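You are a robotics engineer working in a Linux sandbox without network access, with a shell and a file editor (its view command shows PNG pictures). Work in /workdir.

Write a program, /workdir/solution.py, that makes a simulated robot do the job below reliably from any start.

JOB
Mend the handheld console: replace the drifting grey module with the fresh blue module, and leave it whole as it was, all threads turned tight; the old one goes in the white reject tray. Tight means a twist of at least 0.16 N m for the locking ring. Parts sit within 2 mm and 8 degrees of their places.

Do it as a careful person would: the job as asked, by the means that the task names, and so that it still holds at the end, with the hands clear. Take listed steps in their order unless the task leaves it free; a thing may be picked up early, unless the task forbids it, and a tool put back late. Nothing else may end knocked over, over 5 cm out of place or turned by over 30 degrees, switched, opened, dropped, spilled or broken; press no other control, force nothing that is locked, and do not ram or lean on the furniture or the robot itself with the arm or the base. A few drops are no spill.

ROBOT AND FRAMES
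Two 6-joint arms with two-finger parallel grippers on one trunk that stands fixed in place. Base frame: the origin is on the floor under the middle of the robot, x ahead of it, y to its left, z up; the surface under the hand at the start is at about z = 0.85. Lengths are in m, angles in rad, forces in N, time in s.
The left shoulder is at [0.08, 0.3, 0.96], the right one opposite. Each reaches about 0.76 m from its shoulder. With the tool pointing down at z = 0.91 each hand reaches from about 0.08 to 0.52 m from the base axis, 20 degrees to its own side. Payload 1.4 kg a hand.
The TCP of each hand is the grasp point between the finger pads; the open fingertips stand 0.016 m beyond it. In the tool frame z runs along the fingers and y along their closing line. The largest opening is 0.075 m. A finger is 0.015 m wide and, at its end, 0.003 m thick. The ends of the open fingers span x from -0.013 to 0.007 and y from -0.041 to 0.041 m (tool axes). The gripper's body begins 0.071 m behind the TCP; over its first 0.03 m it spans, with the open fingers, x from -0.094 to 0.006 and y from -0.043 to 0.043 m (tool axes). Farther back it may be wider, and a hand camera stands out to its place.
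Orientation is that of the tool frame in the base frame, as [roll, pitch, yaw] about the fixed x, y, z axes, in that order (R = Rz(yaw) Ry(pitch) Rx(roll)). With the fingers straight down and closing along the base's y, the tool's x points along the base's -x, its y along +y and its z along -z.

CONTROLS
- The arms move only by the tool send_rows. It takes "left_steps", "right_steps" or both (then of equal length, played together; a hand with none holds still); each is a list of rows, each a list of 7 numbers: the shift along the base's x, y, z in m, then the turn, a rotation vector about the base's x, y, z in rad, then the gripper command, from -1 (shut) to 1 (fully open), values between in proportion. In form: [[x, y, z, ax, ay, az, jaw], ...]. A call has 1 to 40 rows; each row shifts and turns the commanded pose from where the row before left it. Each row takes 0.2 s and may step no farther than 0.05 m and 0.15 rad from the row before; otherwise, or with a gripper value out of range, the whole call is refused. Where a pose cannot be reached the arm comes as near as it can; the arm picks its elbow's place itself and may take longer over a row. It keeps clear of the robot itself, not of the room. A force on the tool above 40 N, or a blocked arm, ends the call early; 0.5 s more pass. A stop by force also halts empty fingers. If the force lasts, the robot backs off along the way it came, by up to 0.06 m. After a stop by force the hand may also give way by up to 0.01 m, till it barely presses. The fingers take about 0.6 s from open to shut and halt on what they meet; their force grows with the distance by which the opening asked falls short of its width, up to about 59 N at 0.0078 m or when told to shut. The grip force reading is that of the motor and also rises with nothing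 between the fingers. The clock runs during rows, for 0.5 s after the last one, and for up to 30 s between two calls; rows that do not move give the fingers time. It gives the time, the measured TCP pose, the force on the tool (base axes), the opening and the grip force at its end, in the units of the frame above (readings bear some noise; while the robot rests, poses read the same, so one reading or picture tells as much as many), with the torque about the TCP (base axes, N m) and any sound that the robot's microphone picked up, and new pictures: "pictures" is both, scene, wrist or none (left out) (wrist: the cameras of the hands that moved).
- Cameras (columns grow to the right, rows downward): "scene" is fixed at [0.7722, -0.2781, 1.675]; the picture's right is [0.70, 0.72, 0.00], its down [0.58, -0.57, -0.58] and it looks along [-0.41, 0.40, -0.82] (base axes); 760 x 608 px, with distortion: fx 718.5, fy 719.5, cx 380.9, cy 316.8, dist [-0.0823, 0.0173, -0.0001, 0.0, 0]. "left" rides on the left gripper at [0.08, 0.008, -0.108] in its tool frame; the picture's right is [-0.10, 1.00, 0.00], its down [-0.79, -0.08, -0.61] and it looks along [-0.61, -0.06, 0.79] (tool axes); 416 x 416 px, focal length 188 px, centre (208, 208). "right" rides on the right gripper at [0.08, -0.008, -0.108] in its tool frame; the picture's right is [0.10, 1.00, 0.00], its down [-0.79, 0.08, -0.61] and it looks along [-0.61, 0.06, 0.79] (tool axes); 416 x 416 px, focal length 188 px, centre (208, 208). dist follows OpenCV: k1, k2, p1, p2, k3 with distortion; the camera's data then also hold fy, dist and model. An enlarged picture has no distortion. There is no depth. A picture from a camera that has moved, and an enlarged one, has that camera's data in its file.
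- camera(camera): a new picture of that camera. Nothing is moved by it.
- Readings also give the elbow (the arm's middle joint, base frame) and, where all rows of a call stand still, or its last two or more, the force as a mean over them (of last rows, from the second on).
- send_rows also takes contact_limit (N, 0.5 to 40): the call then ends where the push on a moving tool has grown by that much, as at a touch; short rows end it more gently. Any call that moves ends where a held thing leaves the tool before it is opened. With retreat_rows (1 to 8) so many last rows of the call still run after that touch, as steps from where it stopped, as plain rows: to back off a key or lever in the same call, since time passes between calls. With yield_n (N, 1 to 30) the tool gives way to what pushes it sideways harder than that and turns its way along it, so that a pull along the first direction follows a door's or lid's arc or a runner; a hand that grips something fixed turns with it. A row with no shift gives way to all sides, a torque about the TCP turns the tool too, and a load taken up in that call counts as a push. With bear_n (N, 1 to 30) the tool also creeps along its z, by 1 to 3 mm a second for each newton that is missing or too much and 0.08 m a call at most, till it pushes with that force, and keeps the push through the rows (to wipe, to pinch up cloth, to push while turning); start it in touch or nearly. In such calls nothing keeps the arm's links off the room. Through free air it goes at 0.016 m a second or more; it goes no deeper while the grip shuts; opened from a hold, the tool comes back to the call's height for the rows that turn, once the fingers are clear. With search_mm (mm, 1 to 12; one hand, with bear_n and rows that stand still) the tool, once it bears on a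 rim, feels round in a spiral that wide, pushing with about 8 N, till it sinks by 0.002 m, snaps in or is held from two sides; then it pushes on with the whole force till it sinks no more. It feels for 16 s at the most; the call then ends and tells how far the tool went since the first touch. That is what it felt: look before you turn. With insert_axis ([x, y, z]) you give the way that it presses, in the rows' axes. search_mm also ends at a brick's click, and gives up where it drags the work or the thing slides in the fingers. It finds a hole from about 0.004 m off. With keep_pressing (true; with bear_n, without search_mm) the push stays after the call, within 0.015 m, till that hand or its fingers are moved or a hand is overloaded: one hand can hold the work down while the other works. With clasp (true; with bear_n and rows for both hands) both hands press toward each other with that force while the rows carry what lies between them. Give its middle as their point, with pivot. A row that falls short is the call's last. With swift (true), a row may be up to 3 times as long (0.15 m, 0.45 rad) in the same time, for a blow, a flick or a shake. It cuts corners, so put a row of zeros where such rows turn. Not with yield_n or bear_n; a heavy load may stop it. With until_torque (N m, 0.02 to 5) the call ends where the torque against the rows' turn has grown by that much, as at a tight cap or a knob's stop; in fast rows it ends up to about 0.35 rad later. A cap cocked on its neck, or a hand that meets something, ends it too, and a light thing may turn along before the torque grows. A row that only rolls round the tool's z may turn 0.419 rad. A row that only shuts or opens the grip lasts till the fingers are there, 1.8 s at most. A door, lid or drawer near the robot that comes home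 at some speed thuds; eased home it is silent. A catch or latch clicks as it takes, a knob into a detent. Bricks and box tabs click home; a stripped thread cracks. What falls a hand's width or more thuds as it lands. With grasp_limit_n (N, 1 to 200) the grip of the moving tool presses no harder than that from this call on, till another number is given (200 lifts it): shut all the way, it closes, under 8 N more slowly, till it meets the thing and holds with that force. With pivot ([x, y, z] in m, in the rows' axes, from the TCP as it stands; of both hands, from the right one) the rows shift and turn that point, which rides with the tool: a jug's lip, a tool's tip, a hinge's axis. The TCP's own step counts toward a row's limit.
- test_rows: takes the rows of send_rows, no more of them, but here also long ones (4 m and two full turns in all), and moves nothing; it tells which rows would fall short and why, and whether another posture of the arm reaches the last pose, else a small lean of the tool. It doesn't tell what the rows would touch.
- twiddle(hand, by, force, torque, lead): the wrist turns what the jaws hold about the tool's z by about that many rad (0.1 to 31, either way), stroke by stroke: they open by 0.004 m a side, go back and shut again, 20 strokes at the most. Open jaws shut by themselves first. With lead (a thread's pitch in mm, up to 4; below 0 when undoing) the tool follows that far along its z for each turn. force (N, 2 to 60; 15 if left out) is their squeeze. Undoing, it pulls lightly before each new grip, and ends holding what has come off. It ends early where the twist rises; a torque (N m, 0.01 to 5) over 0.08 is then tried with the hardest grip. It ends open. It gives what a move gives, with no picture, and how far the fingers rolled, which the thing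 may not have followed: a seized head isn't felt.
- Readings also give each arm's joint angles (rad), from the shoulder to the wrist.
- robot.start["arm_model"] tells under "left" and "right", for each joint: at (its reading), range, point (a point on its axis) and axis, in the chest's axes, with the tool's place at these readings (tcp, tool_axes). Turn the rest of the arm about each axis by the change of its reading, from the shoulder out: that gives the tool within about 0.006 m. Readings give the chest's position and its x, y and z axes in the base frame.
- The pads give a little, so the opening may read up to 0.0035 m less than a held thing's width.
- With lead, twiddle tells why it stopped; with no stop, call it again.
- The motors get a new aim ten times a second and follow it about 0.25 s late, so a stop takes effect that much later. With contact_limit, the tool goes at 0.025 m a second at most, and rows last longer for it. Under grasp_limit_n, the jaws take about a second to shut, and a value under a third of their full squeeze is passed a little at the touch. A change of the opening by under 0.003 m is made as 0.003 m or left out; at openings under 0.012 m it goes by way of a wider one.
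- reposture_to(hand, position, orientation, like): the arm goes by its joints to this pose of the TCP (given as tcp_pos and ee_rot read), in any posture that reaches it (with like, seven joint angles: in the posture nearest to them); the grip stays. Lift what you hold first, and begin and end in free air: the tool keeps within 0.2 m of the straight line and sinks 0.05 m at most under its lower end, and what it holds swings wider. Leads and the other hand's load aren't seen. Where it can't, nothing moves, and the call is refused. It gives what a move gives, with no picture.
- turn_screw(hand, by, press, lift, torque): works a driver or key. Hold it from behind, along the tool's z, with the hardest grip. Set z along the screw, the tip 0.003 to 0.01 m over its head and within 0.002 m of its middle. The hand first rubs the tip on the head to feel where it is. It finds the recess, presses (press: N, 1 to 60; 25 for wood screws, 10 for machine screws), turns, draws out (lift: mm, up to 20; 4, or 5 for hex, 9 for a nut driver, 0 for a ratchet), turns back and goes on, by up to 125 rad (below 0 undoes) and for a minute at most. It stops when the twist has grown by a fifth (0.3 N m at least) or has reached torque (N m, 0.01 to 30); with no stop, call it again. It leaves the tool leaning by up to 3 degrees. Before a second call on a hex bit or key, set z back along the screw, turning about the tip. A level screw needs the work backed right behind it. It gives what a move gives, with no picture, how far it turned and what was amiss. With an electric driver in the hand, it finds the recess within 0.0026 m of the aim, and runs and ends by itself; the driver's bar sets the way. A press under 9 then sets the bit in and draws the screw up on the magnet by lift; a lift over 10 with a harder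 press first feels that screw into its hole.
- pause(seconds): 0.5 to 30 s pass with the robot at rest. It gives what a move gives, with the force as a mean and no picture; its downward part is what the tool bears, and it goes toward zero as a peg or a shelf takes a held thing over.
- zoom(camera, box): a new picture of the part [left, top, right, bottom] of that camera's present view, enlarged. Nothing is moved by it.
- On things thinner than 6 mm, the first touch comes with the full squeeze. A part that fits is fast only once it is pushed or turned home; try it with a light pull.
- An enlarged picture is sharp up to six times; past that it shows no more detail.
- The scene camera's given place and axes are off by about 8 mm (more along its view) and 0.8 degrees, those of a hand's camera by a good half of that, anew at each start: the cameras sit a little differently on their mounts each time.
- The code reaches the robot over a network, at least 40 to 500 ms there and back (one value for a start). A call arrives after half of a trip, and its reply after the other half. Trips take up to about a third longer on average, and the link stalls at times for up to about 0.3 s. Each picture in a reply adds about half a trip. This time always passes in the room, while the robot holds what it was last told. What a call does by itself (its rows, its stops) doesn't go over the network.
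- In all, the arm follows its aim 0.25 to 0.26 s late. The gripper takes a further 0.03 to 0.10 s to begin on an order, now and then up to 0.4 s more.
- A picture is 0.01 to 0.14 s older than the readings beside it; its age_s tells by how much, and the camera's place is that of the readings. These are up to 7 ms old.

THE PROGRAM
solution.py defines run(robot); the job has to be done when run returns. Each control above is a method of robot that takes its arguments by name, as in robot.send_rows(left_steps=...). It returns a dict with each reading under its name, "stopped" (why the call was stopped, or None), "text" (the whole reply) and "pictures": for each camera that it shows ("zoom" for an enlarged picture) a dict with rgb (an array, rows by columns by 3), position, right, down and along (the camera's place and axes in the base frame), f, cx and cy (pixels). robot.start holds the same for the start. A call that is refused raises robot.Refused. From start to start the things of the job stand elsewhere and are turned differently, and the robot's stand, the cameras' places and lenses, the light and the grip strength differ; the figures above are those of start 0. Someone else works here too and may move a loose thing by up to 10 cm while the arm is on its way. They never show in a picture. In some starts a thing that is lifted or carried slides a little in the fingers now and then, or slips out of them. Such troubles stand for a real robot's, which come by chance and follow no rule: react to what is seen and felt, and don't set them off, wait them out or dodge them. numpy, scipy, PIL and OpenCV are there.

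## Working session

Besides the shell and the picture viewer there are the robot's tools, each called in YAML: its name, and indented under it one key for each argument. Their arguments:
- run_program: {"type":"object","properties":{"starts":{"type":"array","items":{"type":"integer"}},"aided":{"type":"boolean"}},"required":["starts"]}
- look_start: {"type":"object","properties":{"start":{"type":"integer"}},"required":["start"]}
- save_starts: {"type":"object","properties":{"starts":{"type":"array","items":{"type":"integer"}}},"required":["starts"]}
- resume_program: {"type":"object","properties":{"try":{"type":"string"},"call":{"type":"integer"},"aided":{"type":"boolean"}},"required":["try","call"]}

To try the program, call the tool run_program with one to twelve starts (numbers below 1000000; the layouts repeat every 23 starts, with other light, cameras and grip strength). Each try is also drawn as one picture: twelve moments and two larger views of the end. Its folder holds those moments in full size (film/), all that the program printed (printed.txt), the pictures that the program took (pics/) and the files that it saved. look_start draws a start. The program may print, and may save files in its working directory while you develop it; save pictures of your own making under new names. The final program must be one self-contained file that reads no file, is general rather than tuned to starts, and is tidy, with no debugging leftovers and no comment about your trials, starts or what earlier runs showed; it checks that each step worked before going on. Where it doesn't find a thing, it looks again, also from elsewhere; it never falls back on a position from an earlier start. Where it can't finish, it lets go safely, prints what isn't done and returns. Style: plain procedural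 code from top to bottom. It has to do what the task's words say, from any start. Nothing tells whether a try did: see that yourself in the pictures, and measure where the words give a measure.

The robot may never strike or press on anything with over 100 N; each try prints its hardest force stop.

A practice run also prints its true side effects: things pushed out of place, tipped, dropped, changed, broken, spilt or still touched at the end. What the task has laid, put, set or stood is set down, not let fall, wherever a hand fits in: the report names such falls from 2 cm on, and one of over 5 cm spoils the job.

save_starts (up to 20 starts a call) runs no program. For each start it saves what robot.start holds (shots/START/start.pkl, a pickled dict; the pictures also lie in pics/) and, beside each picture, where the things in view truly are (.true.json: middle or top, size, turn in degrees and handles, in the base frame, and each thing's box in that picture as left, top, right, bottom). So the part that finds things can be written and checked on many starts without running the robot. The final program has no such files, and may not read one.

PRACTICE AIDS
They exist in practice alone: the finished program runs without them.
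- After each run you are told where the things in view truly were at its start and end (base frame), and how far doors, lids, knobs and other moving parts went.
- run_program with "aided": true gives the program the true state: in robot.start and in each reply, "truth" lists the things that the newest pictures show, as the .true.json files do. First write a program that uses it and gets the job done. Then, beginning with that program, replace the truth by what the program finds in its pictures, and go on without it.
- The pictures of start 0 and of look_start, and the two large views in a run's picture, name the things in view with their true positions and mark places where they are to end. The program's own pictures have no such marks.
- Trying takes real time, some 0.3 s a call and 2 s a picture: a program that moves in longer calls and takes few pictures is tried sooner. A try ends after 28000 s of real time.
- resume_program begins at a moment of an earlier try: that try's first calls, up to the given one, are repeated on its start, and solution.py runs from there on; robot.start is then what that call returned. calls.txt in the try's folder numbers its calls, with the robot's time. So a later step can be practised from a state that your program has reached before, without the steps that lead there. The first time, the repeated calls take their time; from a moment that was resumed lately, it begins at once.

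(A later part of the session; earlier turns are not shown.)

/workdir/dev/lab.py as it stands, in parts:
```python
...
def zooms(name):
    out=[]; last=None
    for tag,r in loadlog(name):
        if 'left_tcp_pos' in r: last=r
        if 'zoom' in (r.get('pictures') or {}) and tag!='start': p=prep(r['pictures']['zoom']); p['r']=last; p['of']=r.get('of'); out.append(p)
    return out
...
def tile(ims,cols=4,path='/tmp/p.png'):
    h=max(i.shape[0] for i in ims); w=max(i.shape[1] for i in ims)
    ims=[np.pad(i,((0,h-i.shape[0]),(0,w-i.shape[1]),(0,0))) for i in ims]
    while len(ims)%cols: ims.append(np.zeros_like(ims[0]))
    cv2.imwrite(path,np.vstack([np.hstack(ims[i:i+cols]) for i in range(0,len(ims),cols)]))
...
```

```bash
cd /workdir; cat dev/src/10_geom.py dev/src/20_solids.py dev/src/30_fit.py
```

```text
import cv2
import numpy as np
from scipy.ndimage import map_coordinates
from scipy.optimize import least_squares
from scipy.spatial import ConvexHull
from scipy.spatial.transform import Rotation

MM = 0.001
DEG = np.pi / 180
UP = np.array([0.0, 0.0, 1.0])
inv = np.linalg.inv
norm = np.linalg.norm


# ---------------------------------------------------------------- poses (4 x 4 matrices)

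def rotmat(vector):
    return Rotation.from_rotvec(vector).as_matrix()


def rotvec(matrix):
    return Rotation.from_matrix(matrix[:3, :3]).as_rotvec()


def frame(place=(0, 0, 0), turn=(0, 0, 0)):
    pose = np.eye(4)
    pose[:3, :3] = turn if np.ndim(turn) == 2 else rotmat(turn)
    pose[:3, 3] = place
    return pose


def apply(pose, points):
    return np.asarray(points) @ pose[:3, :3].T + pose[:3, 3]


def nudge(pose, step):
    """The pose shifted by step[:3] and turned about its own origin by step[3:], in outer axes."""
    return frame(pose[:3, 3] + step[:3], rotmat(step[3:]) @ pose[:3, :3])


def gap(pose, goal):
    """The step that nudges pose onto goal."""
    return np.r_[goal[:3, 3] - pose[:3, 3], rotvec(goal[:3, :3] @ pose[:3, :3].T)]


def shifted(pose, shift):
    return frame(pose[:3, 3] + shift, pose[:3, :3])


def wrap(angle):
    return (angle + np.pi) % (2 * np.pi) - np.pi


def yaw_of(pose):
    return np.arctan2(pose[1, 0] - pose[0, 1], pose[0, 0] + pose[1, 1])


def tilt_of(pose):
    return np.arccos(np.clip(pose[2, 2], -1, 1))


def upright(pose, z=None):
    return frame([pose[0, 3], pose[1, 3], pose[2, 3] if z is None else z], UP * yaw_of(pose))


# ---------------------------------------------------------------- shapes: convex solids, in mm

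def rect(x0, x1, y0, y1):
    return [(x0, y0), (x1, y0), (x1, y1), (x0, y1)]


def circle(radius, x=0.0, y=0.0, count=36):
    angles = np.arange(count) * 2 * np.pi / count
    return np.c_[x + radius * np.cos(angles), y + radius * np.sin(angles)]


def grip_outline(x, half, y0, y1, radius):
    """The outline of the console's grip: square on the screen's side, rounded on the other."""
    angles = np.linspace(0, np.pi / 2, 6)
    arc = np.c_[half - radius + radius * np.cos(angles), y1 - radius + radius * np.sin(angles)]
    return np.vstack([[(-half, y0), (half, y0)], arc, arc[::-1] * [-1, 1]]) + [x, 0]


def hull(colour, points):
    points = np.asarray(points, float) * MM
    planes = np.unique(ConvexHull(points).equations.round(7), axis=0)
    return {"colour": colour, "points": points, "planes": planes}


def solid(colour, *levels):
    """The hull of outlines, each followed by the heights at which it lies."""
    return hull(colour, [(x, y, z) for outline, *heights in levels for z in heights for x, y in outline])


def placed(pose, shape, colour=None):
    result = []
    for piece in shape:
        normals = piece["planes"][:, :3] @ pose[:3, :3].T
        result.append({"colour": colour or piece["colour"], "points": apply(pose, piece["points"]),
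                       "planes": np.c_[normals, piece["planes"][:, 3] - normals @ pose[:3, 3]]})
    return result


# ---------------------------------------------------------------- fitting shapes to pictures

def colour_map(picture, colour):
    """How much each pixel looks like the colour: about 1 for yes and 0 for no."""
    if colour not in picture:
        red, green, blue = np.moveaxis(picture["smooth"], 2, 0)
        total = red + green + blue + 40
        if colour == "orange":
            value = (red - blue) / total * 3.2 - 0.25
        elif colour == "gold":
            value = (np.minimum(red, 1.3 * green) - blue) / total * 3.0 - 0.2
        elif colour == "green":
            value = (green - np.maximum(red, 0.8 * blue)) / total * 5.0
        elif colour == "blue":
            value = (blue - np.maximum(red, 0.8 * green)) / total * 4.0
        elif colour == "white":
            value = np.minimum(blue, red) / 170
        else:
            value = np.zeros_like(red)
        picture[colour] = np.clip(value, -0.1, 1.2)
    return picture[colour]


def project(picture, points):
    local = apply(inv(picture["pose"]), points)
    return local[..., :2] / np.maximum(local[..., 2:], 0.01) * picture["f"] + picture["centre"]


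def rays(picture, pixels):
    """Directions through pixels, scaled to unit depth."""
    flat = (np.asarray(pixels) - picture["centre"]) / picture["f"]
    return np.concatenate([flat, np.ones_like(flat[..., :1])], -1) @ picture["pose"][:3, :3].T


def on_level(picture, pixel, z):
    ray = rays(picture, pixel)
    return picture["pose"][:3, 3] + ray * (z - picture["pose"][2, 3]) / min(ray[2], -1e-3)


def first_hit(picture, pixels, scene):
    """For each pixel, the number of the nearest solid (-1 for none) and its depth."""
    origin, directions = picture["pose"][:3, 3], rays(picture, pixels)
    which, depth = np.full(len(pixels), -1), np.full(len(pixels), np.inf)
    for number, piece in enumerate(scene):
        rate = directions @ piece["planes"][:, :3].T + 1e-12
        reach = -(piece["planes"][:, :3] @ origin + piece["planes"][:, 3]) / rate
        enter, leave = np.where(rate < 0, reach, 0).max(1), np.where(rate > 0, reach, np.inf).min(1)
        hit = (enter < leave) & (enter > 0) & (enter < depth)
        which[hit], depth[hit] = number, enter[hit]
    return which, depth


def outline_samples(picture, piece):
    """Evenly spaced places on a solid's outline: the two corners, the share between them, pixel and normal."""
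    corners = project(picture, piece["points"])
    first = cv2.convexHull(corners.astype(np.float32), returnPoints=False)[:, 0]
    second = np.roll(first, -1)
    sides = corners[second] - corners[first]
    lengths = norm(sides, axis=1) + 1e-9
    ends = np.r_[0, np.cumsum(lengths)]
    at = np.arange(2.0, ends[-1], max(4.0, ends[-1] / 400))
    side = np.searchsorted(ends, at, "right") - 1
    share = (at - ends[side]) / lengths[side]
    pixels = corners[first[side]] + sides[side] * share[:, None]
    normals = sides[side][:, ::-1] * [1, -1] / lengths[side, None]
    depth = np.maximum(apply(inv(picture["pose"]), piece["points"])[:, 2], 0.01)
    near, far = depth[first[side]], depth[second[side]]
    share = share * near / (share * near + (1 - share) * far)
    inside = ((pixels > 3) & (pixels < np.array(picture["smooth"].shape[1::-1]) - 3)).all(1)
    inside &= np.minimum(near, far) > 0.01
    return first[side][inside], second[side][inside], share[inside], pixels[inside], normals[inside]


def sample(image, pixels):
    return map_coordinates(image, [pixels[..., 1] - 0.5, pixels[..., 0] - 0.5], order=1, mode="nearest")


def nearest_edge(picture, pixels, normals, inner, outer, reach):
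    """Along each normal, the offset and the strength of the best step from colour inner to colour outer."""
    offsets = np.arange(-np.ceil(reach) - 3, np.ceil(reach) + 3.1, 0.5)
    along = normals[:, ::-1] * [-1, 1]
    grid = (pixels[:, None, None] + offsets[:, None, None] * normals[:, None, None]
            + np.array([-1.5, 0, 1.5])[:, None] * along[:, None, None])
    rgb = np.stack([sample(picture["smooth"][..., c], grid).mean(2) for c in range(3)], -1)
    if inner in HUES or outer in HUES:
        profile = sample(colour_map(picture, inner) - colour_map(picture, outer), grid).mean(2)
        step = profile[:, 3:-7] - profile[:, 7:-3]
    else:
        step = norm(rgb[:, 3:-7] - rgb[:, 7:-3], axis=2) / (rgb[:, 5:-5].mean(2) + 40)
    peak = (step[:, 1:-1] >= step[:, :-2]) & (step[:, 1:-1] > step[:, 2:])
    worth = peak * np.clip(step[:, 1:-1], 0, 0.4) * np.exp(-0.7 * (offsets[6:-6] / reach) ** 2)
    rows, best = np.arange(len(pixels)), worth.argmax(1)
    window = rgb[rows[:, None], best[:, None] + np.arange(1, 12)]
    change = window[:, 0] - window[:, -1]
    share = np.einsum("nkc,nc->nk", window - window[:, -1:], change) / ((change ** 2).sum(1)[:, None] + 1e-6)
    offset = offsets[best + 6] + np.clip(0.5 * np.clip(share, 0, 1).sum(1) - 2.75, -1.5, 1.5)
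    return offset, np.where(worth.max(1) > 0, step[rows, best + 1], 0)


def visible_outlines(picture, pose, shape, others):
    """The outlines of the shape's solids that the camera sees, grouped by the colours on their two sides. Each
    row of a group holds: solid, two corners, the share between them, pixel (2) and normal (2)."""
    scene = placed(pose, shape) + list(others)
    colours = np.array([piece["colour"] for piece in scene] + ["plain"])
    groups = []
    for number, piece in enumerate(scene[:len(shape)]):
        if piece["colour"] == "mask":
            continue
        first, second, share, pixels, normals = outline_samples(picture, piece)
        points = piece["points"][first] * (1 - share[:, None]) + piece["points"][second] * share[:, None]
        depth = apply(inv(picture["pose"]), points)[:, 2]
        front, _ = first_hit(picture, pixels - normals, scene)
        behind, behind_depth = first_hit(picture, pixels + 1.5 * normals, scene)
        seen = (front == number) & (behind_depth > depth - 0.5 * MM - 4 * depth / picture["f"])
        rows = np.c_[np.full(len(first), number), first, second, share, pixels, normals]
        for outer in sorted(set(colours[behind[seen]]) - {piece["colour"], "mask"}):
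            if piece["colour"] != "metal" or outer in HUES:
                groups.append((piece["colour"], outer, rows[seen & (colours[behind] == outer)]))
    return groups


def find_edges(picture, pose, shape, others, reach):
    """The rows of the visible outlines, with the pixel of the edge found and how far it can be trusted."""
    found = [np.zeros((0, 9))]
    for inner, outer, rows in visible_outlines(picture, pose, shape, others):
        offset, strength = nearest_edge(picture, rows[:, 4:6], rows[:, 6:8], inner, outer, reach)
        rows[:, 4:6] += offset[:, None] * rows[:, 6:8]
        found.append(np.c_[rows, np.clip((strength - 0.04) / 0.1, 0, 1)])
    return np.vstack(found)


def edge_points(shape, edges):
    start = np.cumsum([0] + [len(piece["points"]) for piece in shape])[edges[:, 0].astype(int)]
    points = np.vstack([piece["points"] for piece in shape])
    return (points[start + edges[:, 1].astype(int)] * (1 - edges[:, 3:4])
            + points[start + edges[:, 2].astype(int)] * edges[:, 3:4])


def fit(pictures, shape, guess, spread, others=(), reach=4 * MM, prior=None):
    """Refine a pose, known to within spread (three shifts, three turns), until the shape's outlines lie on the
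    pictures' edges. Gives the pose, the share of the outline that matches and the information matrix."""
    pose, prior = guess, guess if prior is None else prior
    stiffness = np.diag(1 / np.asarray(spread, float) ** 2)
    scales = [p["f"] / norm(guess[:3, 3] - p["pose"][:3, 3]) for p in pictures]
    for stage in (1, 0.7, 0.45, 0.25, 0.12, 0, 0):
        widths = [max(stage * reach * scale, 2.0) for scale in scales]
        edges = [find_edges(p, pose, shape, others, width) for p, width in zip(pictures, widths)]
        if sum(map(len, edges)) < 12:
            return guess, 0.0, np.zeros((6, 6))
        for strictness in (0.7, 0.5, 0.35):
            information, pull, matches = np.zeros((6, 6)), np.zeros(6), []
            for picture, rows, width in zip(pictures, edges, widths):
                points = apply(pose, edge_points(shape, rows))
                local = apply(inv(picture["pose"]), points)
                normals = rows[:, 6:8]
                miss = ((rows[:, 4:6] - project(picture, points)) * normals).sum(1)
                slope = np.c_[normals, -(local[:, :2] * normals).sum(1) / local[:, 2]] * picture["f"] / local[:, 2:]
                slope = slope @ picture["pose"][:3, :3].T
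                slope = np.c_[slope, np.cross(points - pose[:3, 3], slope)]
                soft = max(strictness * width, 1.0)
                weight = rows[:, 8] / (1 + (miss / soft) ** 2) ** 2 / (2 * soft) ** 2
                information += (slope.T * weight) @ slope
                pull += slope.T @ (weight * miss)
                matches.append((rows[:, 8] > 0.3) & (np.abs(miss) < 1.5))
            pose = nudge(pose, np.linalg.solve(information + stiffness, pull + stiffness @ gap(pose, prior)))
    return pose, np.concatenate(matches).mean(), information


def edge_map(picture, inner, outer, octant):
    """How much each pixel looks like an edge from colour inner to colour outer that faces the given way."""
    key = (inner, outer, octant) if inner in HUES or outer in HUES else ("any", octant % 8)
    if key not in picture:
        x, y = np.cos(octant * np.pi / 8), np.sin(octant * np.pi / 8)
        image = picture["smooth"] if key[0] == "any" else colour_map(picture, outer) - colour_map(picture, inner)
        slope_x, slope_y = (cv2.Sobel(image, cv2.CV_32F, i, 1 - i) / 4 for i in (1, 0))
        across, along = x * slope_x + y * slope_y, x * slope_y - y * slope_x
        if key[0] == "any":
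            step = (norm(across, axis=2) - norm(along, axis=2)) / (image.mean(2) + 40)
        else:
            step = across - np.abs(along)
        value = step / (np.abs(step) + 0.15) * (step > 0.02)
        picture[key] = cv2.GaussianBlur(value.astype(np.float32), (0, 0), 0.7)
    return picture[key]


def slide(picture, pose, shape, others, span):
    """Shift a pose across the picture, by up to span, to where its outlines match best. Gives score and pose."""
    origin = project(picture, pose[:3, 3])
    pad = int(span * picture["f"] / norm(pose[:3, 3] - picture["pose"][:3, 3])) + 1
    height, width = picture["smooth"].shape[:2]
    total, count = np.zeros((2 * pad + 1, 2 * pad + 1), np.float32), 8
    for inner, outer, rows in visible_outlines(picture, pose, shape, others):
        octants = np.round(np.arctan2(rows[:, 7], rows[:, 6]) * 8 / np.pi).astype(int) % 16
        for (x, y), octant in zip(rows[:, 4:6].astype(int), octants):
            left, right, top, low = max(x - pad, 0), min(x + pad + 1, width), max(y - pad, 0), min(y + pad + 1, height)
            total[top - y + pad:low - y + pad, left - x + pad:right - x + pad] += edge_map(
                picture, inner, outer, octant)[top:low, left:right]
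        count += len(rows)
    row, column = np.unravel_index(total.argmax(), total.shape)
    place = on_level(picture, origin + [column - pad, row - pad], pose[2, 3])
    return total.max() / count, frame(place, pose[:3, :3])


def recognise(picture, shape, guesses, spread, others=(), span=15 * MM):
    """The best fit of a shape from several rough poses. Gives the pose and the share of outline that matches."""
    size = np.ptp(np.vstack([piece["points"] for piece in shape if piece["colour"] != "mask"]), axis=0).max()
    ratio = min(1.0, 64 * norm(guesses[0][:3, 3] - picture["pose"][:3, 3]) / (min(size, 0.06) * picture["f"]))
    small = {"smooth": cv2.resize(picture["smooth"], None, fx=ratio, fy=ratio, interpolation=cv2.INTER_AREA),
             "pose": picture["pose"], "f": picture["f"] * ratio, "centre": picture["centre"] * ratio}
    ranked = sorted((slide(small, guess, shape, others, span) for guess in guesses), key=lambda x: -x[0])
    fits = []
    for _, pose in ranked[:4]:
        pose = slide(small, pose, shape, others, size / 8)[1]
        fits.append(fit([picture], shape, pose, spread, others, reach=min(size / 12, 5 * MM))[:2])
    return max(fits, key=lambda x: x[1])
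```

```bash
cd /workdir; cat dev/lab.py dev/base0.py dev/base1.py
```

```text
import pickle,glob,sys
for f in ('10_geom','20_solids','30_fit'): exec(open(f'/workdir/dev/src/{f}.py').read())
HUES=('orange','gold','green','blue','white')
np.set_printoptions(precision=4,suppress=True,linewidth=190)
def prep(p,pose=None):
    u,_,vt=np.linalg.svd(np.c_[p['right'],p['down'],p['along']])
    return dict(rgb=p['rgb'],smooth=cv2.GaussianBlur(p['rgb'].astype(np.float32),(0,0),0.7),pose=frame(p['position'],u@vt) if pose is None else pose,f=p['f'],centre=np.array([p['cx'],p['cy']]))
def loadlog(name): return pickle.load(open(f'/workdir/runs/{name}/log.pkl','rb'))
def zooms(name):
    out=[]; last=None
    for tag,r in loadlog(name):
        if 'left_tcp_pos' in r: last=r
        if 'zoom' in (r.get('pictures') or {}) and tag!='start': p=prep(r['pictures']['zoom']); p['r']=last; p['of']=r.get('of'); out.append(p)
    return out
def draw(pic,T,shape,others=(),scale=1,reach=3,im=None):
    if im is None: im=cv2.resize(pic['rgb'][:,:,::-1],None,fx=scale,fy=scale,interpolation=cv2.INTER_CUBIC)
    e=find_edges(pic,T,shape,others,reach)
    if len(e)==0: return im
    m=project(pic,apply(T,edge_points(shape,e)))
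    for a,row in zip(m,e):
        ok=row[8]>0.3 and abs((row[4:6]-a)@row[6:8])<1.5
        cv2.circle(im,tuple(np.round(a*scale*16-8).astype(int).tolist()),14,(0,255,0) if ok else (255,0,255),-1,cv2.LINE_AA,4)
    return im
def tile(ims,cols=4,path='/tmp/p.png'):
    h=max(i.shape[0] for i in ims); w=max(i.shape[1] for i in ims)
    ims=[np.pad(i,((0,h-i.shape[0]),(0,w-i.shape[1]),(0,0))) for i in ims]
    while len(ims)%cols: ims.append(np.zeros_like(ims[0]))
    cv2.imwrite(path,np.vstack([np.hstack(ims[i:i+cols]) for i in range(0,len(ims),cols)]))
def bundle(views,make,par,free,rounds=(5,3,2,2),sig=[.01]*3+[.05,.05,.2],damp=0.5):
    par=dict(par)
    for rc in rounds:
        E=[]; mk=lambda v,p:make(p,v) if make.__code__.co_argcount==2 else make(p)
        for v in views:
            v.setdefault('T0',v['T']); m=mk(v,par)
            v['T'],v['q'],_=fit(v['pics'],m,v['T'],v.get('sig',sig),v.get('others',()),reach=0.7*MM,prior=v['T0'])
            E.append([(p,find_edges(p,v['T'],m,v.get('others',()),rc)) for p in v['pics']])
        def resv(vi,T,m):
            return np.concatenate([((e[:,4:6]-project(p,apply(T,edge_points(m,e))))*e[:,6:8]).sum(1)*e[:,8] for p,e in E[vi]])
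        for it in range(3):
            A=np.eye(len(free))*damp; b=np.zeros(len(free)); keep=[]; allr=[]; cache=None
            for vi,v in enumerate(views):
                if cache is None or make.__code__.co_argcount==2: cache=mk(v,par),[mk(v,{**par,k:par[k]+1e-3}) for k in free]
                m,ms=cache
                r=resv(vi,v['T'],m); w=1/(1+(r/(rc/2))**2)**2; allr.append(r[r!=0])
                Jp=np.array([(resv(vi,nudge(v['T'],np.eye(6)[i]*1e-6),m)-r)/1e-6 for i in range(6)]).T
                Js=np.array([(resv(vi,v['T'],mm)-r)/1e-3 for mm in ms]).T
                Pr=np.diag(4/np.array(v.get('sig',sig))**2)
                App=(Jp*w[:,None]).T@Jp+Pr; Aps=(Jp*w[:,None]).T@Js; bp=Jp.T@(w*r)-Pr@gap(v['T'],v['T0'])
                A+=(Js*w[:,None]).T@Js-Aps.T@np.linalg.solve(App,Aps); b+=Js.T@(w*r)-Aps.T@np.linalg.solve(App,bp)
                keep.append((App,Aps,bp))
            ds=-np.linalg.solve(A,b)
            for k,d in zip(free,ds): par[k]+=d
            for v,(App,Aps,bp) in zip(views,keep): v['T']=nudge(v['T'],-np.linalg.solve(App,bp+Aps@ds))
        r=np.concatenate(allr); print('rc',rc,'median|r|',np.median(np.abs(r)).round(3),'q',np.percentile([v['q'] for v in views],[0,25,50,100]).round(2))
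    sd=np.sqrt(np.diag(np.linalg.inv(A)))
    print(' '.join('%s=%.2f(%.2f)'%(k,par[k],s) for k,s in zip(free,sd)))
    return par
import numpy as np, pickle, os
from scipy.spatial.transform import Rotation as Rot
np.set_printoptions(precision=4,suppress=True,linewidth=160)
S={'jaw':{'left':1.0,'right':1.0},'play':{'left':np.zeros(6),'right':np.zeros(6)},'cmd':{}}
LOG=[]
IDX=[0,1,3,4,5,6]
K=np.array([80,80,80,10,10,10.])
W=np.array([.003,.012,.012,.008,.008,.005])
def Rof(r,h): return Rot.from_euler('xyz',r[h+'_ee_rot']).as_matrix()
def rv(R): return Rot.from_matrix(R).as_rotvec()
def rm(v): return Rot.from_rotvec(v).as_matrix()
def down(yaw=0.0): return Rot.from_euler('z',yaw).as_matrix()@np.diag([-1.,1,-1])
def jawof(w): return float(np.clip(w/0.075*2-1,-1,1))
def fk(h,q):
    m=S['AM'][h]; R=np.eye(3); t=np.zeros(3); A=[];P=[]
    for i,qi in zip(IDX,q):
        a=np.array(m['axis'][i]); a=a/np.linalg.norm(a); p=np.array(m['point'][i])
        A.append(R@a); P.append(R@p+t)
        Ri=rm(a*(qi-m['at'][i])); t=t+R@(p-Ri@p); R=R@Ri
    u,s,vt=np.linalg.svd(np.array(m['tool_axes']).T)
    p=R@np.array(m['tcp'])+t
    J=np.array([np.r_[np.cross(a,p-o),a] for a,o in zip(A,P)]).T
    return p+S['CH'],R@u@vt,J
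def ik(h,p,R,q):
    q=np.array(q,float)
    for i in range(30):
        pp,RR,J=fk(h,q); e=np.r_[p-pp,rv(R@RR.T)]
        if np.abs(e).max()<1e-6: break
        d=np.linalg.solve(J.T@J+1e-6*np.eye(6),J.T@e); q+=d/max(1,np.abs(d).max()/0.3)
    return q
def qof(r,h): return ik(h,np.array(r[h+'_tcp_pos']),Rof(r,h),np.array(r[h+'_joint angles'])[IDX])
def show(r,h,tag=''):
    e=Rot.from_matrix(Rof(r,h)@down().T).as_rotvec(degrees=True)
    print(tag,h[0],'t=%.1f'%r['clock'],'p',np.array(r[h+'_tcp_pos']),'e',e.round(2),'F',r.get(h+'_mean force',r[h+'_ft_force']),'T',r[h+'_ft_torque'],'w',r[h+'_gripper_width'],'g',r[h+'_finger_force'])
    known=('clock','left_','right_','chest','left joints','right joints')
    for l in r['text'].split('\n'):
        if not l.startswith(known): print('     >>',l)
def keep(r,tag):
    LOG.append((tag,{k:v for k,v in r.items()}))
    return r
def rows(robot,h,steps,tag='',**kw):
    q0=qof(S['r'],h); p,R=S['cmd'][h]; qc0=ik(h,p,R,q0)
    r=robot.send_rows(**{h+'_steps':[[float(v) for v in s] for s in steps]},**kw)
    for s in steps: p=p+s[:3]; R=rm(s[3:6])@R
    if r['stopped'] or 'out of reach' in r['text'] or 'bear_n' in kw: p,R=np.array(r[h+'_tcp_pos']),Rof(r,h)
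    S['cmd'][h]=(p,R); q=qof(r,h)
    S['play'][h]=np.where(np.abs(q-q0)>0.002,np.sign(q-q0)*W,np.clip(S['play'][h]+ik(h,p,R,q)-qc0-(q-q0),-W,W))
    r['cmd']=dict(S['cmd'])
    S['r']=r; S['jaw'][h]=steps[-1][6]; show(r,h,tag); keep(r,tag)
    return r
def shift(robot,h,d,v=(0,0,0),jaw=None,step=0.03,still=1,tag='',**kw):
    d=np.array(d,float); v=np.array(v,float)
    if jaw is None: jaw=S['jaw'][h]
    n=int(max(1,np.ceil(np.linalg.norm(d)/step-1e-9),np.ceil(np.linalg.norm(v)/0.14)))
    return rows(robot,h,[np.r_[d/n,v/n,jaw]]*n+[np.r_[np.zeros(6),jaw]]*still,tag,**kw)
def jstep(robot,h,dq,**kw):
    p,R=S['cmd'][h]; qc=ik(h,p,R,qof(S['r'],h))
    p2,R2,_=fk(h,qc+dq)
    return shift(robot,h,p2-p,rv(R2@R.T),**kw)
def goto(robot,h,p,R=None,it=2,**kw):
    if R is None: R=Rof(S['r'],h)
    for i in range(it):
        q=qof(S['r'],h); qt=ik(h,np.array(p),R,q); e=qt-q
        if qt[3]>1.5: print('   j4',qt[3])
        r=jstep(robot,h,e+np.where(np.abs(e)>0.0007,0.6*(np.sign(e)*W-S["play"][h]),0),**kw)
    return r
def push(robot,h,F,**kw):
    p,R,J=fk(h,qof(S['r'],h)); F=np.array(F,float)
    return jstep(robot,h,J.T@np.r_[F,np.cross(R[:,2]*0.016,F)]/K,step=0.005,still=2,**kw)
def grip(robot,h,w,n=2,tag='grip',**kw):
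    return rows(robot,h,[np.r_[np.zeros(6),jawof(w)]]*n,tag,**kw)
def zoom(robot,cam,c,half,tag='zoom'):
    r=robot.zoom(camera=cam,box=[int(c[0]-half),int(c[1]-half),int(c[0]+half),int(c[1]+half)])
    r['of']=cam
    return keep(r,tag)
def proj(pic,P):
    d=np.array(P)-pic['position']
    return np.array([pic['cx']+pic['f']*d@pic['right']/(d@pic['along']),pic['cy']+pic['f']*d@pic['down']/(d@pic['along'])])
def truth(r,name):
    for t in r.get('truth',[]):
        if t['name']==name and 'centre' in t: return t
def tr(r,names=('module','cap','ring','cover','console')):
    for t in r.get('truth',[]):
        if any(n in t['name'] for n in names) and 'joystick' not in t['name'] and 'new' not in t['name']: print('   T',t['name'],t['centre'],t['yaw'],t['tilt'],t['foot_top_z'])
def begin(robot):
    S['r']=robot.start; keep(robot.start,'start')
    st=robot.start if 'arm_model' in robot.start else pickle.load(open('/workdir/shots/0/start.pkl','rb'))
    S['AM']=st['arm_model']; S['CH']=np.array(st['chest position'])
    for h in ('left','right'):
        S['jaw'][h]=jawof(robot.start[h+'_gripper_width']) if robot.start[h+'_finger_force']<3 else -1.0
        S['cmd'][h]=(np.array(robot.start[h+'_tcp_pos']),Rof(robot.start,h))
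def dump():
    pickle.dump(LOG,open('log.pkl','wb'))
def holdR(az,lean,roll=0):
    return rm([0,0,az])@rm([0,-lean,0])@down(roll)
def twid(robot,h,**kw):
    r=robot.twiddle(hand=h,**kw); S['r']=r; S['cmd'][h]=(np.array(r[h+'_tcp_pos']),Rof(r,h)); S['jaw'][h]=jawof(r[h+'_gripper_width']) if r[h+'_finger_force']<3 else -1
    show(r,h,'twiddle'); return keep(r,'twiddle')
def cam(robot,c): return keep(robot.camera(camera=c),'cam')
SG=np.array([1,1,-1,1,1,1.])
def brief(r,h,tag=''):
    e=Rot.from_matrix(Rof(r,h)@down().T).as_euler('ZYX',degrees=True)
    t=[x for x in r.get('truth',[]) if 'centre' in x and S.get('watch','#') in x['name']]
    known=('clock','left_','right_','chest','left joints','right joints')
    extra=' | '.join(l for l in r['text'].split('\n') if not l.startswith(known))
    print(tag,'p',(np.array(r[h+'_tcp_pos'])*1e3).round(1),'ypr',e.round(1),'F',r.get(h+'_mean force',r[h+'_ft_force']),'Tz',r[h+'_ft_torque'][2],'w',r[h+'_gripper_width'],*[(x['centre'],x['yaw'],x['tilt']) for x in t[:1]],extra)
show=brief
def jrows(robot,h,qs,tag,**kw):
    p,R=S['cmd'][h]; st=[]
    for q in qs:
        p2,R2,_=fk(h,q); d=np.r_[p2-p,rv(R2@R.T)]; n=int(max(1,np.ceil(np.linalg.norm(d[:3])/0.03),np.ceil(np.linalg.norm(d[3:])/0.14)))
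        st+=[np.r_[d/n,S['jaw'][h]]]*n; p,R=p2,R2
    return rows(robot,h,st,tag,**kw)
def dither(n=10,a=1.8,b=0.5): return [(-1)**i*x*W*SG for i,x in enumerate(np.linspace(a,b,n))]+[np.zeros(6)]
def settle(robot,h,p=None,R=None,tag='settle',**kw):
    q=qof(S['r'],h); pc,Rc=S['cmd'][h]
    qt=ik(h,np.array(pc if p is None else p),Rc if R is None else R,q)
    r=jrows(robot,h,[qt]+[qt+d for d in dither()],tag,**kw)
    S['cmd'][h]=(np.array(r[h+'_tcp_pos']),Rof(r,h))
    return r
def loadq(h,q,F,T=(0,0,0),lever=0.022):
    p,R,J=fk(h,q); F=np.array(F,float)
    return q+J.T@np.r_[F,np.cross(R[:,2]*lever,F)+T]/K
```

```bash
cd /workdir; cat dev/cal4.py dev/cal5.py dev/cal6.py dev/cal9.py dev/cal10.py
```

```text
exec(open('/workdir/dev/lab.py').read())
P0=dict(ox=-12,hx=50,y0=-27,y1=27,r=17.8,zt=20,ch=.85,dx=-38,dy=0,dl=11.3,dw=3.35,dz=21.3,cr=9.9,cz0=27.6,cz1=31,cz2=31.5,cr2=9,lx0=13.6,lx1=31.8,ly0=-21,ly1=13,sr=5,hr=7)
def cover(p):
    o=grip_outline(p['ox'],p['hx'],p['y0'],p['y1'],p['r']); o2=grip_outline(p['ox'],p['hx']-p['ch'],p['y0']+p['ch'],p['y1']-p['ch'],p['r']-p['ch'])
    dx,dy,dl,dw,zt=p['dx'],p['dy'],p['dl'],p['dw'],p['zt']
    return [solid('orange',(o,0,zt-p['ch']),(o2,zt)),solid('dark',(rect(dx-dl,dx+dl,dy-dw,dy+dw),zt,p['dz'])),solid('dark',(rect(dx-dw,dx+dw,dy-dl,dy+dl),zt,p['dz'])),
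      solid('white',(rect(p['lx0'],p['lx1'],p['ly0'],p['ly1']),zt,zt+.05)),solid('dark',(circle(p['cr']),p['cz0'],p['cz1']),(circle(p['cr2']),p['cz2'])),solid('dark',(circle(p['hr']),zt,zt+.05)),solid('dark',(circle(p['sr']),zt,p['cz0']))]
if __name__=='__main__':
    views=[]
    for name in ('014_start0','014_start23','014_start5','014_start16'):
        for pic in zooms(name):
            if pic['of']!='left' or pic['f']>600: continue
            T,q,A=fit([pic],cover(P0),frame([0.432,0.111,0.864]),[.01]*3+[.1]*3,reach=14*MM)
            if q>0.45: views.append(dict(pics=[pic],T=T))
            else: print('lost',name,q)
    par=bundle(views,cover,P0,[k for k in P0 if k not in ('hx','y1')])
    tile([draw(v['pics'][0],v['T'],cover(par)) for v in views[::7][:8]],4)
exec(open('/workdir/dev/lab.py').read())
P0=dict(x0=-10.4,x1=10.5,y0=-13,cx=6,cy=6,t=3.6,b=6.5,bz=15.2,pw=4.6,pd=9.15,pz=14.7,pz0=4.5,pr=2.3,sw=4,sy=-12,sz=7.3,sr=1.75,st=22.5,ball=4.7,ks=1.9,kz=13,ky=-10.5,ax=-7.2,aw=2.7,az0=7,az1=12)
def module(p):
    y1=p['y0']+24
    o=[(p['x0'],p['y0']),(p['x1']-p['cx'],p['y0']),(p['x1'],p['y0']+p['cy']),(p['x1'],y1),(p['x0'],y1)]
    b,w,r=p['b'],p['pw'],p['pr']
    return [solid('blue',(o,0,p['t'])),solid('grey',(rect(-b,b,-b,b),p['t'],p['bz'])),
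      solid('blue',(rect(-w,w,b,p['pd']),p['pz0'],p['pz']-r),(rect(r-w,w-r,b,p['pd']),p['pz'])),
      solid('blue',(rect(b,p['pd'],-w,w),p['pz0'],p['pz']-r),(rect(b,p['pd'],r-w,w-r),p['pz'])),
      solid('metal',(rect(-p['sw'],p['sw'],p['sy'],-b),p['t'],p['sz'])),
      solid('metal',(rect(-p['ks'],p['ks'],p['ky'],-b),p['sz'],p['kz'])),
      solid('grey',(circle(p['sr'],count=16),p['bz'],p['st']-.7),(circle(p['sr']-.7,count=16),p['st'])),
      solid('dark',(circle(p['ball'],count=24),p['bz'],p['bz']+.05))]
if __name__=='__main__':
    views=[]
    for name,c,yaw in (('017_start5',[0.453,0.316,0.85],-13.5),('017_start10',[0.448,0.319,0.854],-2.5)):
        for pic in zooms(name):
            m=colour_map(pic,'blue')>0.4; ys,xs=np.nonzero(m)
            c=on_level(pic,np.array([xs.mean(),ys.mean()]),c[2]+0.006)-[0,0,0.006]
            T,q,A=max((fit([pic],module(P0),frame(c+[dx,dy,0],UP*yaw*DEG),[.01]*3+[.03,.03,.1],reach=3*MM) for dx in (-.002,.002) for dy in (-.002,.002)),key=lambda x:x[1])
            print(name,round(q,2),T[:3,3],rotvec(T)/DEG)
            if q>0.5: views.append(dict(pics=[pic],T=T,sig=[.01]*3+[.03,.03,.2]))
    par=bundle(views,module,P0,[k for k in P0 if k[0]!='a'],rounds=(5,3,3,2,2))
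    tile([draw(v['pics'][0],v['T'],module(par))[40:340,90:400] for v in views[:15]],5)
exec(open('/workdir/dev/lab.py').read())
Z=zooms('018_start0')
P0=dict(x0=-58,x1=34,y0=-25,y1=23,r=14,br=19,bz=5,px0=-11,px1=11,py0=-12.5,py1=12.5,pc=6,sy=-27,sz=3,
  ax0=34,ax1=36,ay0=-23,ay1=3,lz=3,bx0=-60,bx1=-58,cx0=-44,cx1=-24,cy0=23,cy1=25)
def socket(p):
    o=grip_outline((p['x0']+p['x1'])/2,(p['x1']-p['x0'])/2,p['y0'],p['y1'],p['r'])
    k=[(p['px0'],p['py0']),(p['px1']-p['pc'],p['py0']),(p['px1'],p['py0']+p['pc']),(p['px1'],p['py1']),(p['px0'],p['py1'])]
    return [solid('green',(o,-.05,0)),solid('metal',(circle(p['br']),0,p['bz'])),solid('green',(k,p['bz'],p['bz']+.05)),
      solid('metal',(rect(-62,38,-154,p['sy']),-14,p['sz'])),solid('metal',(rect(p['ax0'],p['ax1'],p['ay0'],p['ay1']),0,p['lz'])),
      solid('metal',(rect(p['bx0'],p['bx1'],p['ay0'],p['ay1']),0,p['lz'])),solid('metal',(rect(p['cx0'],p['cx1'],p['cy0'],p['cy1']),0,p['lz']))]
views=[]
src=[(p,frame([0.402,0.081,0.864])) for p in Z[:10]]+[(p,frame([0.432,0.111,0.864])) for p in zooms('013_start0')[-2:-1]]
for pic,G in src:
    T,q,A=max((fit([pic],socket(P0),nudge(G,[dx,dy,0,0,0,0.06]),[.01]*3+[.04]*3,reach=8*MM) for dx in (0,.006) for dy in (-.004,.003)),key=lambda x:x[1])
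    print(round(q,2),T[:3,3],rotvec(T)/DEG)
    if q>0.3: views.append(dict(pics=[pic],T=T))
par=bundle(views,socket,P0,[k for k in P0 if k not in ('br',)],rounds=(10,8,5,3,3,2,2))
ims=[draw(v['pics'][0],v['T'],socket(par)) for v in views]
tile(ims[:12],4)
exec(open('/workdir/dev/lab.py').read())
exec(open('dev/base0.py').read())
np.set_printoptions(precision=1,suppress=True,linewidth=190)
out=pickle.load(open('dev/cal8.pkl','rb'))
W0=frame([0.432,0.111,0.864]); mounts={}
for name,(AM,CH,D) in out.items():
    S['AM'],S['CH']=AM,CH; M0=D[0][1].copy(); M0[:3,3]=np.mean([d[1][:3,3] for d in D],0); qm=np.mean([d[0] for d in D],0)
    print(name)
    def pred(x,mode,d):
        qq,M,T,A,sg,qj=d
        if 'c' in mode:
            p,R,_=fk('left',qq); qq=ik('left',*(lambda H:(H[:3,3],H[:3,:3]))(frame(p,R)@M@inv(M0)),qq)
        if 'j' in mode: qq=(qq+qj)/2
        dq=x[:6].copy()
        if 'b' in mode: dq=dq+x[18:24]*sg
        if 's' in mode: dq=dq+x[24:30]*(qq-qm)
        if 'h' in mode: dq[5]+=x[30]*np.sin(qq[5])+x[31]*np.cos(qq[5])
        p,R,_=fk('left',qq+dq)
        w=x[12:18]*([1,1,1,1,1,1] if 'w' in mode else [1,1,0,0,0,1])
        return gap(nudge(W0,w),frame(p,R)@nudge(M0,x[6:12])@T)
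    sd=np.array([.0005,.0005,.0005,.005,.005,.003])
    def res(x,mode,DD): return np.r_[np.concatenate([pred(x,mode,d)/sd for d in DD]),x/np.r_[.003,.02,.02,.03,.02,.06,[.004]*3,[.006]*3,.01,.01,.004,.01,.01,.02,[.003]*6,[.02]*6,.01,.01]]
    for mode in ('','c','j','w','b','s','h','wbs'):
        s=least_squares(res,np.zeros(32),args=(mode,D),x_scale=1e-3)
        e=s.fun[:-32].reshape(-1,6)*sd*1e3
        print(' ',mode.ljust(3),'cost %.0f'%s.cost,'rms',np.sqrt((e**2).mean(0)),'dq',s.x[:6]*1e3,'mnt',s.x[6:12]*1e3,'w',s.x[12:18]*1e3,'b' if 'b' in mode else '',s.x[18:24]*1e3 if 'b' in mode else '',s.x[24:30]*1e3 if 's' in mode else '')
        if mode=='wbs': mounts[name]=nudge(M0,s.x[6:12])
pickle.dump(mounts,open('dev/mounts.pkl','wb'))
exec(open('/workdir/dev/lab.py').read())
mounts=pickle.load(open('dev/mounts.pkl','rb')); mounts['018_start0']=mounts['014_start0']
P0=dict(a0=-2,a1=2,t0=2,zm=4,b0=-9,b1=4,t1=6,zr=-40,c0=-30,c1=8,t2=25,oa=1,ob=3,oc=6,y=0)
def fingers(p,v):
    out=[]; h=v['w']*500
    for s in (1,-1):
        lv=lambda x0,x1,t,z,o:[(x0,s*(h+p['y']),z),(x1,s*(h+p['y']),z),(o,s*(h+t),z),((x0+x1)/2,s*(h+t),z)]
        a=lv(p['a0'],p['a1'],p['t0'],16,p['oa']); b=lv(p['b0'],p['b1'],p['t1'],p['zm'],p['ob']); c=lv(p['c0'],p['c1'],p['t2'],p['zr'],p['oc'])
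        out+=[hull('dark',a+b),hull('dark',b+c)]
    return out
views=[]
for name in mounts:
    for pic in zooms(name)[-4:] if name[:3]=='018' else [p for p in zooms(name) if p['of']=='left' and p['f']>900]:
        pic['pose']=mounts[name]; w=pic['r']['left_gripper_width']
        print(name,w,pic['f'],pic['centre'])
        views.append(dict(pics=[pic],T=np.eye(4),w=w,sig=[.002]*3+[.004]*3))
pickle.dump(views,open('/tmp/fv.pkl','wb'))
def wire(v,par):
    im=v['pics'][0]['rgb'][:,:,::-1].copy(); im=cv2.convertScaleAbs(im,alpha=1.6)
    for s in placed(v['T'],fingers(par,v)):
        u=project(v['pics'][0],s['points']); cv2.polylines(im,[np.round(cv2.convexHull(u.astype(np.float32))*16-8).astype(np.int32)],True,(0,255,0),1,cv2.LINE_AA,4)
    return im
tile([wire(v,P0) for v in views[-4:]+views[4:6]+views[10:12]+views[16:18]+views[22:24]],4)
P0=dict(a0=-1,a1=4,t0=2,zm=-6,b0=-14,b1=5,t1=7,zr=-40,c0=-32,c1=8,t2=21,oa=3.7,ob=4,oc=6,y=0.2)
for v in views: v['sig']=[.001]*3+[.001]*3
par=bundle(views,fingers,P0,['a0','a1','t0','zm','b0','t1','c0','t2','oa','y'],rounds=(10,6,4,3,2),damp=2)
for v in views: print(v['w'],round(v['q'],2),(v['T'][:3,3]*1e3).round(1),end=' | ')
tile([wire(v,par) for v in views[-4:]+views[4:6]+views[10:12]],4)
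```

View /workdir/start0/pics/000_scene.png

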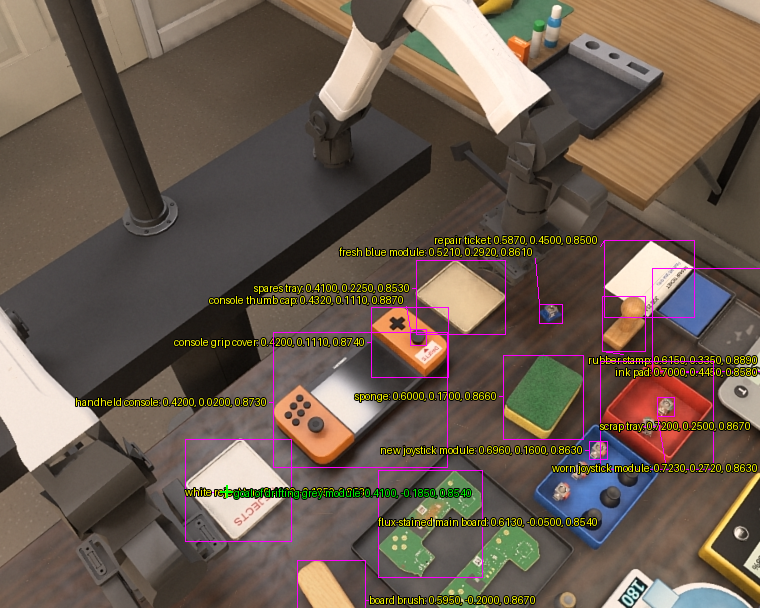

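```bash
cd /workdir; cat > /tmp/a.py <<'E'
exec(open('/workdir/dev/lab.py').read())
Z=zooms('017_start5')+zooms('017_start10')
R=[p for n in ('014_start0','014_start5') for p in zooms(n) if p['of']=='right' and p['f']<600]
ims=[cv2.resize(p['rgb'][60:340,70:370,::-1],(416,388),interpolation=cv2.INTER_CUBIC) for p in Z[::2][:8]]+[p['rgb'][:,:,::-1] for p in R[:4]]
tile(ims,4)
print(len(R))
E
python3 /tmp/a.py; cat dev/cal11.py
```

```text
6
exec(open('/workdir/dev/lab.py').read())
exec(open('/workdir/dev/cal5.py').read().split('\n',1)[1].split("if __name__")[0])
import time
P0.update(x0=-10.5,x1=10.5,t=3.2,b=6.6,bz=14.1,pd=9.3,pz=13.6,pz0=3.9,sy=-11.6,sz=5.2,ks=3.3,kz=8.5,ky=-11.4,st=22)
sh=module(P0)
for name,c,yaw in (('017_start5',[0.453,0.316,0.85],-13.5),('017_start10',[0.448,0.319,0.854],-2.5)):
    for pic in zooms(name):
        t=time.time(); T,q=recognise(pic,sh,[frame(c,UP*a*DEG) for a in range(0,360,12)],[.005]*3+[.03,.03,.2],span=20*MM)
        print(round(q,2),T[:3,3],rotvec(T)/DEG,round(time.time()-t,2))
ims=[]
for name in ('014_start0','014_start5'):
    for pic in zooms(name):
        if pic['of']=='right' and pic['f']<600: ims.append(pic['rgb'][:,:,::-1])
tile(ims[:4],4)
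```

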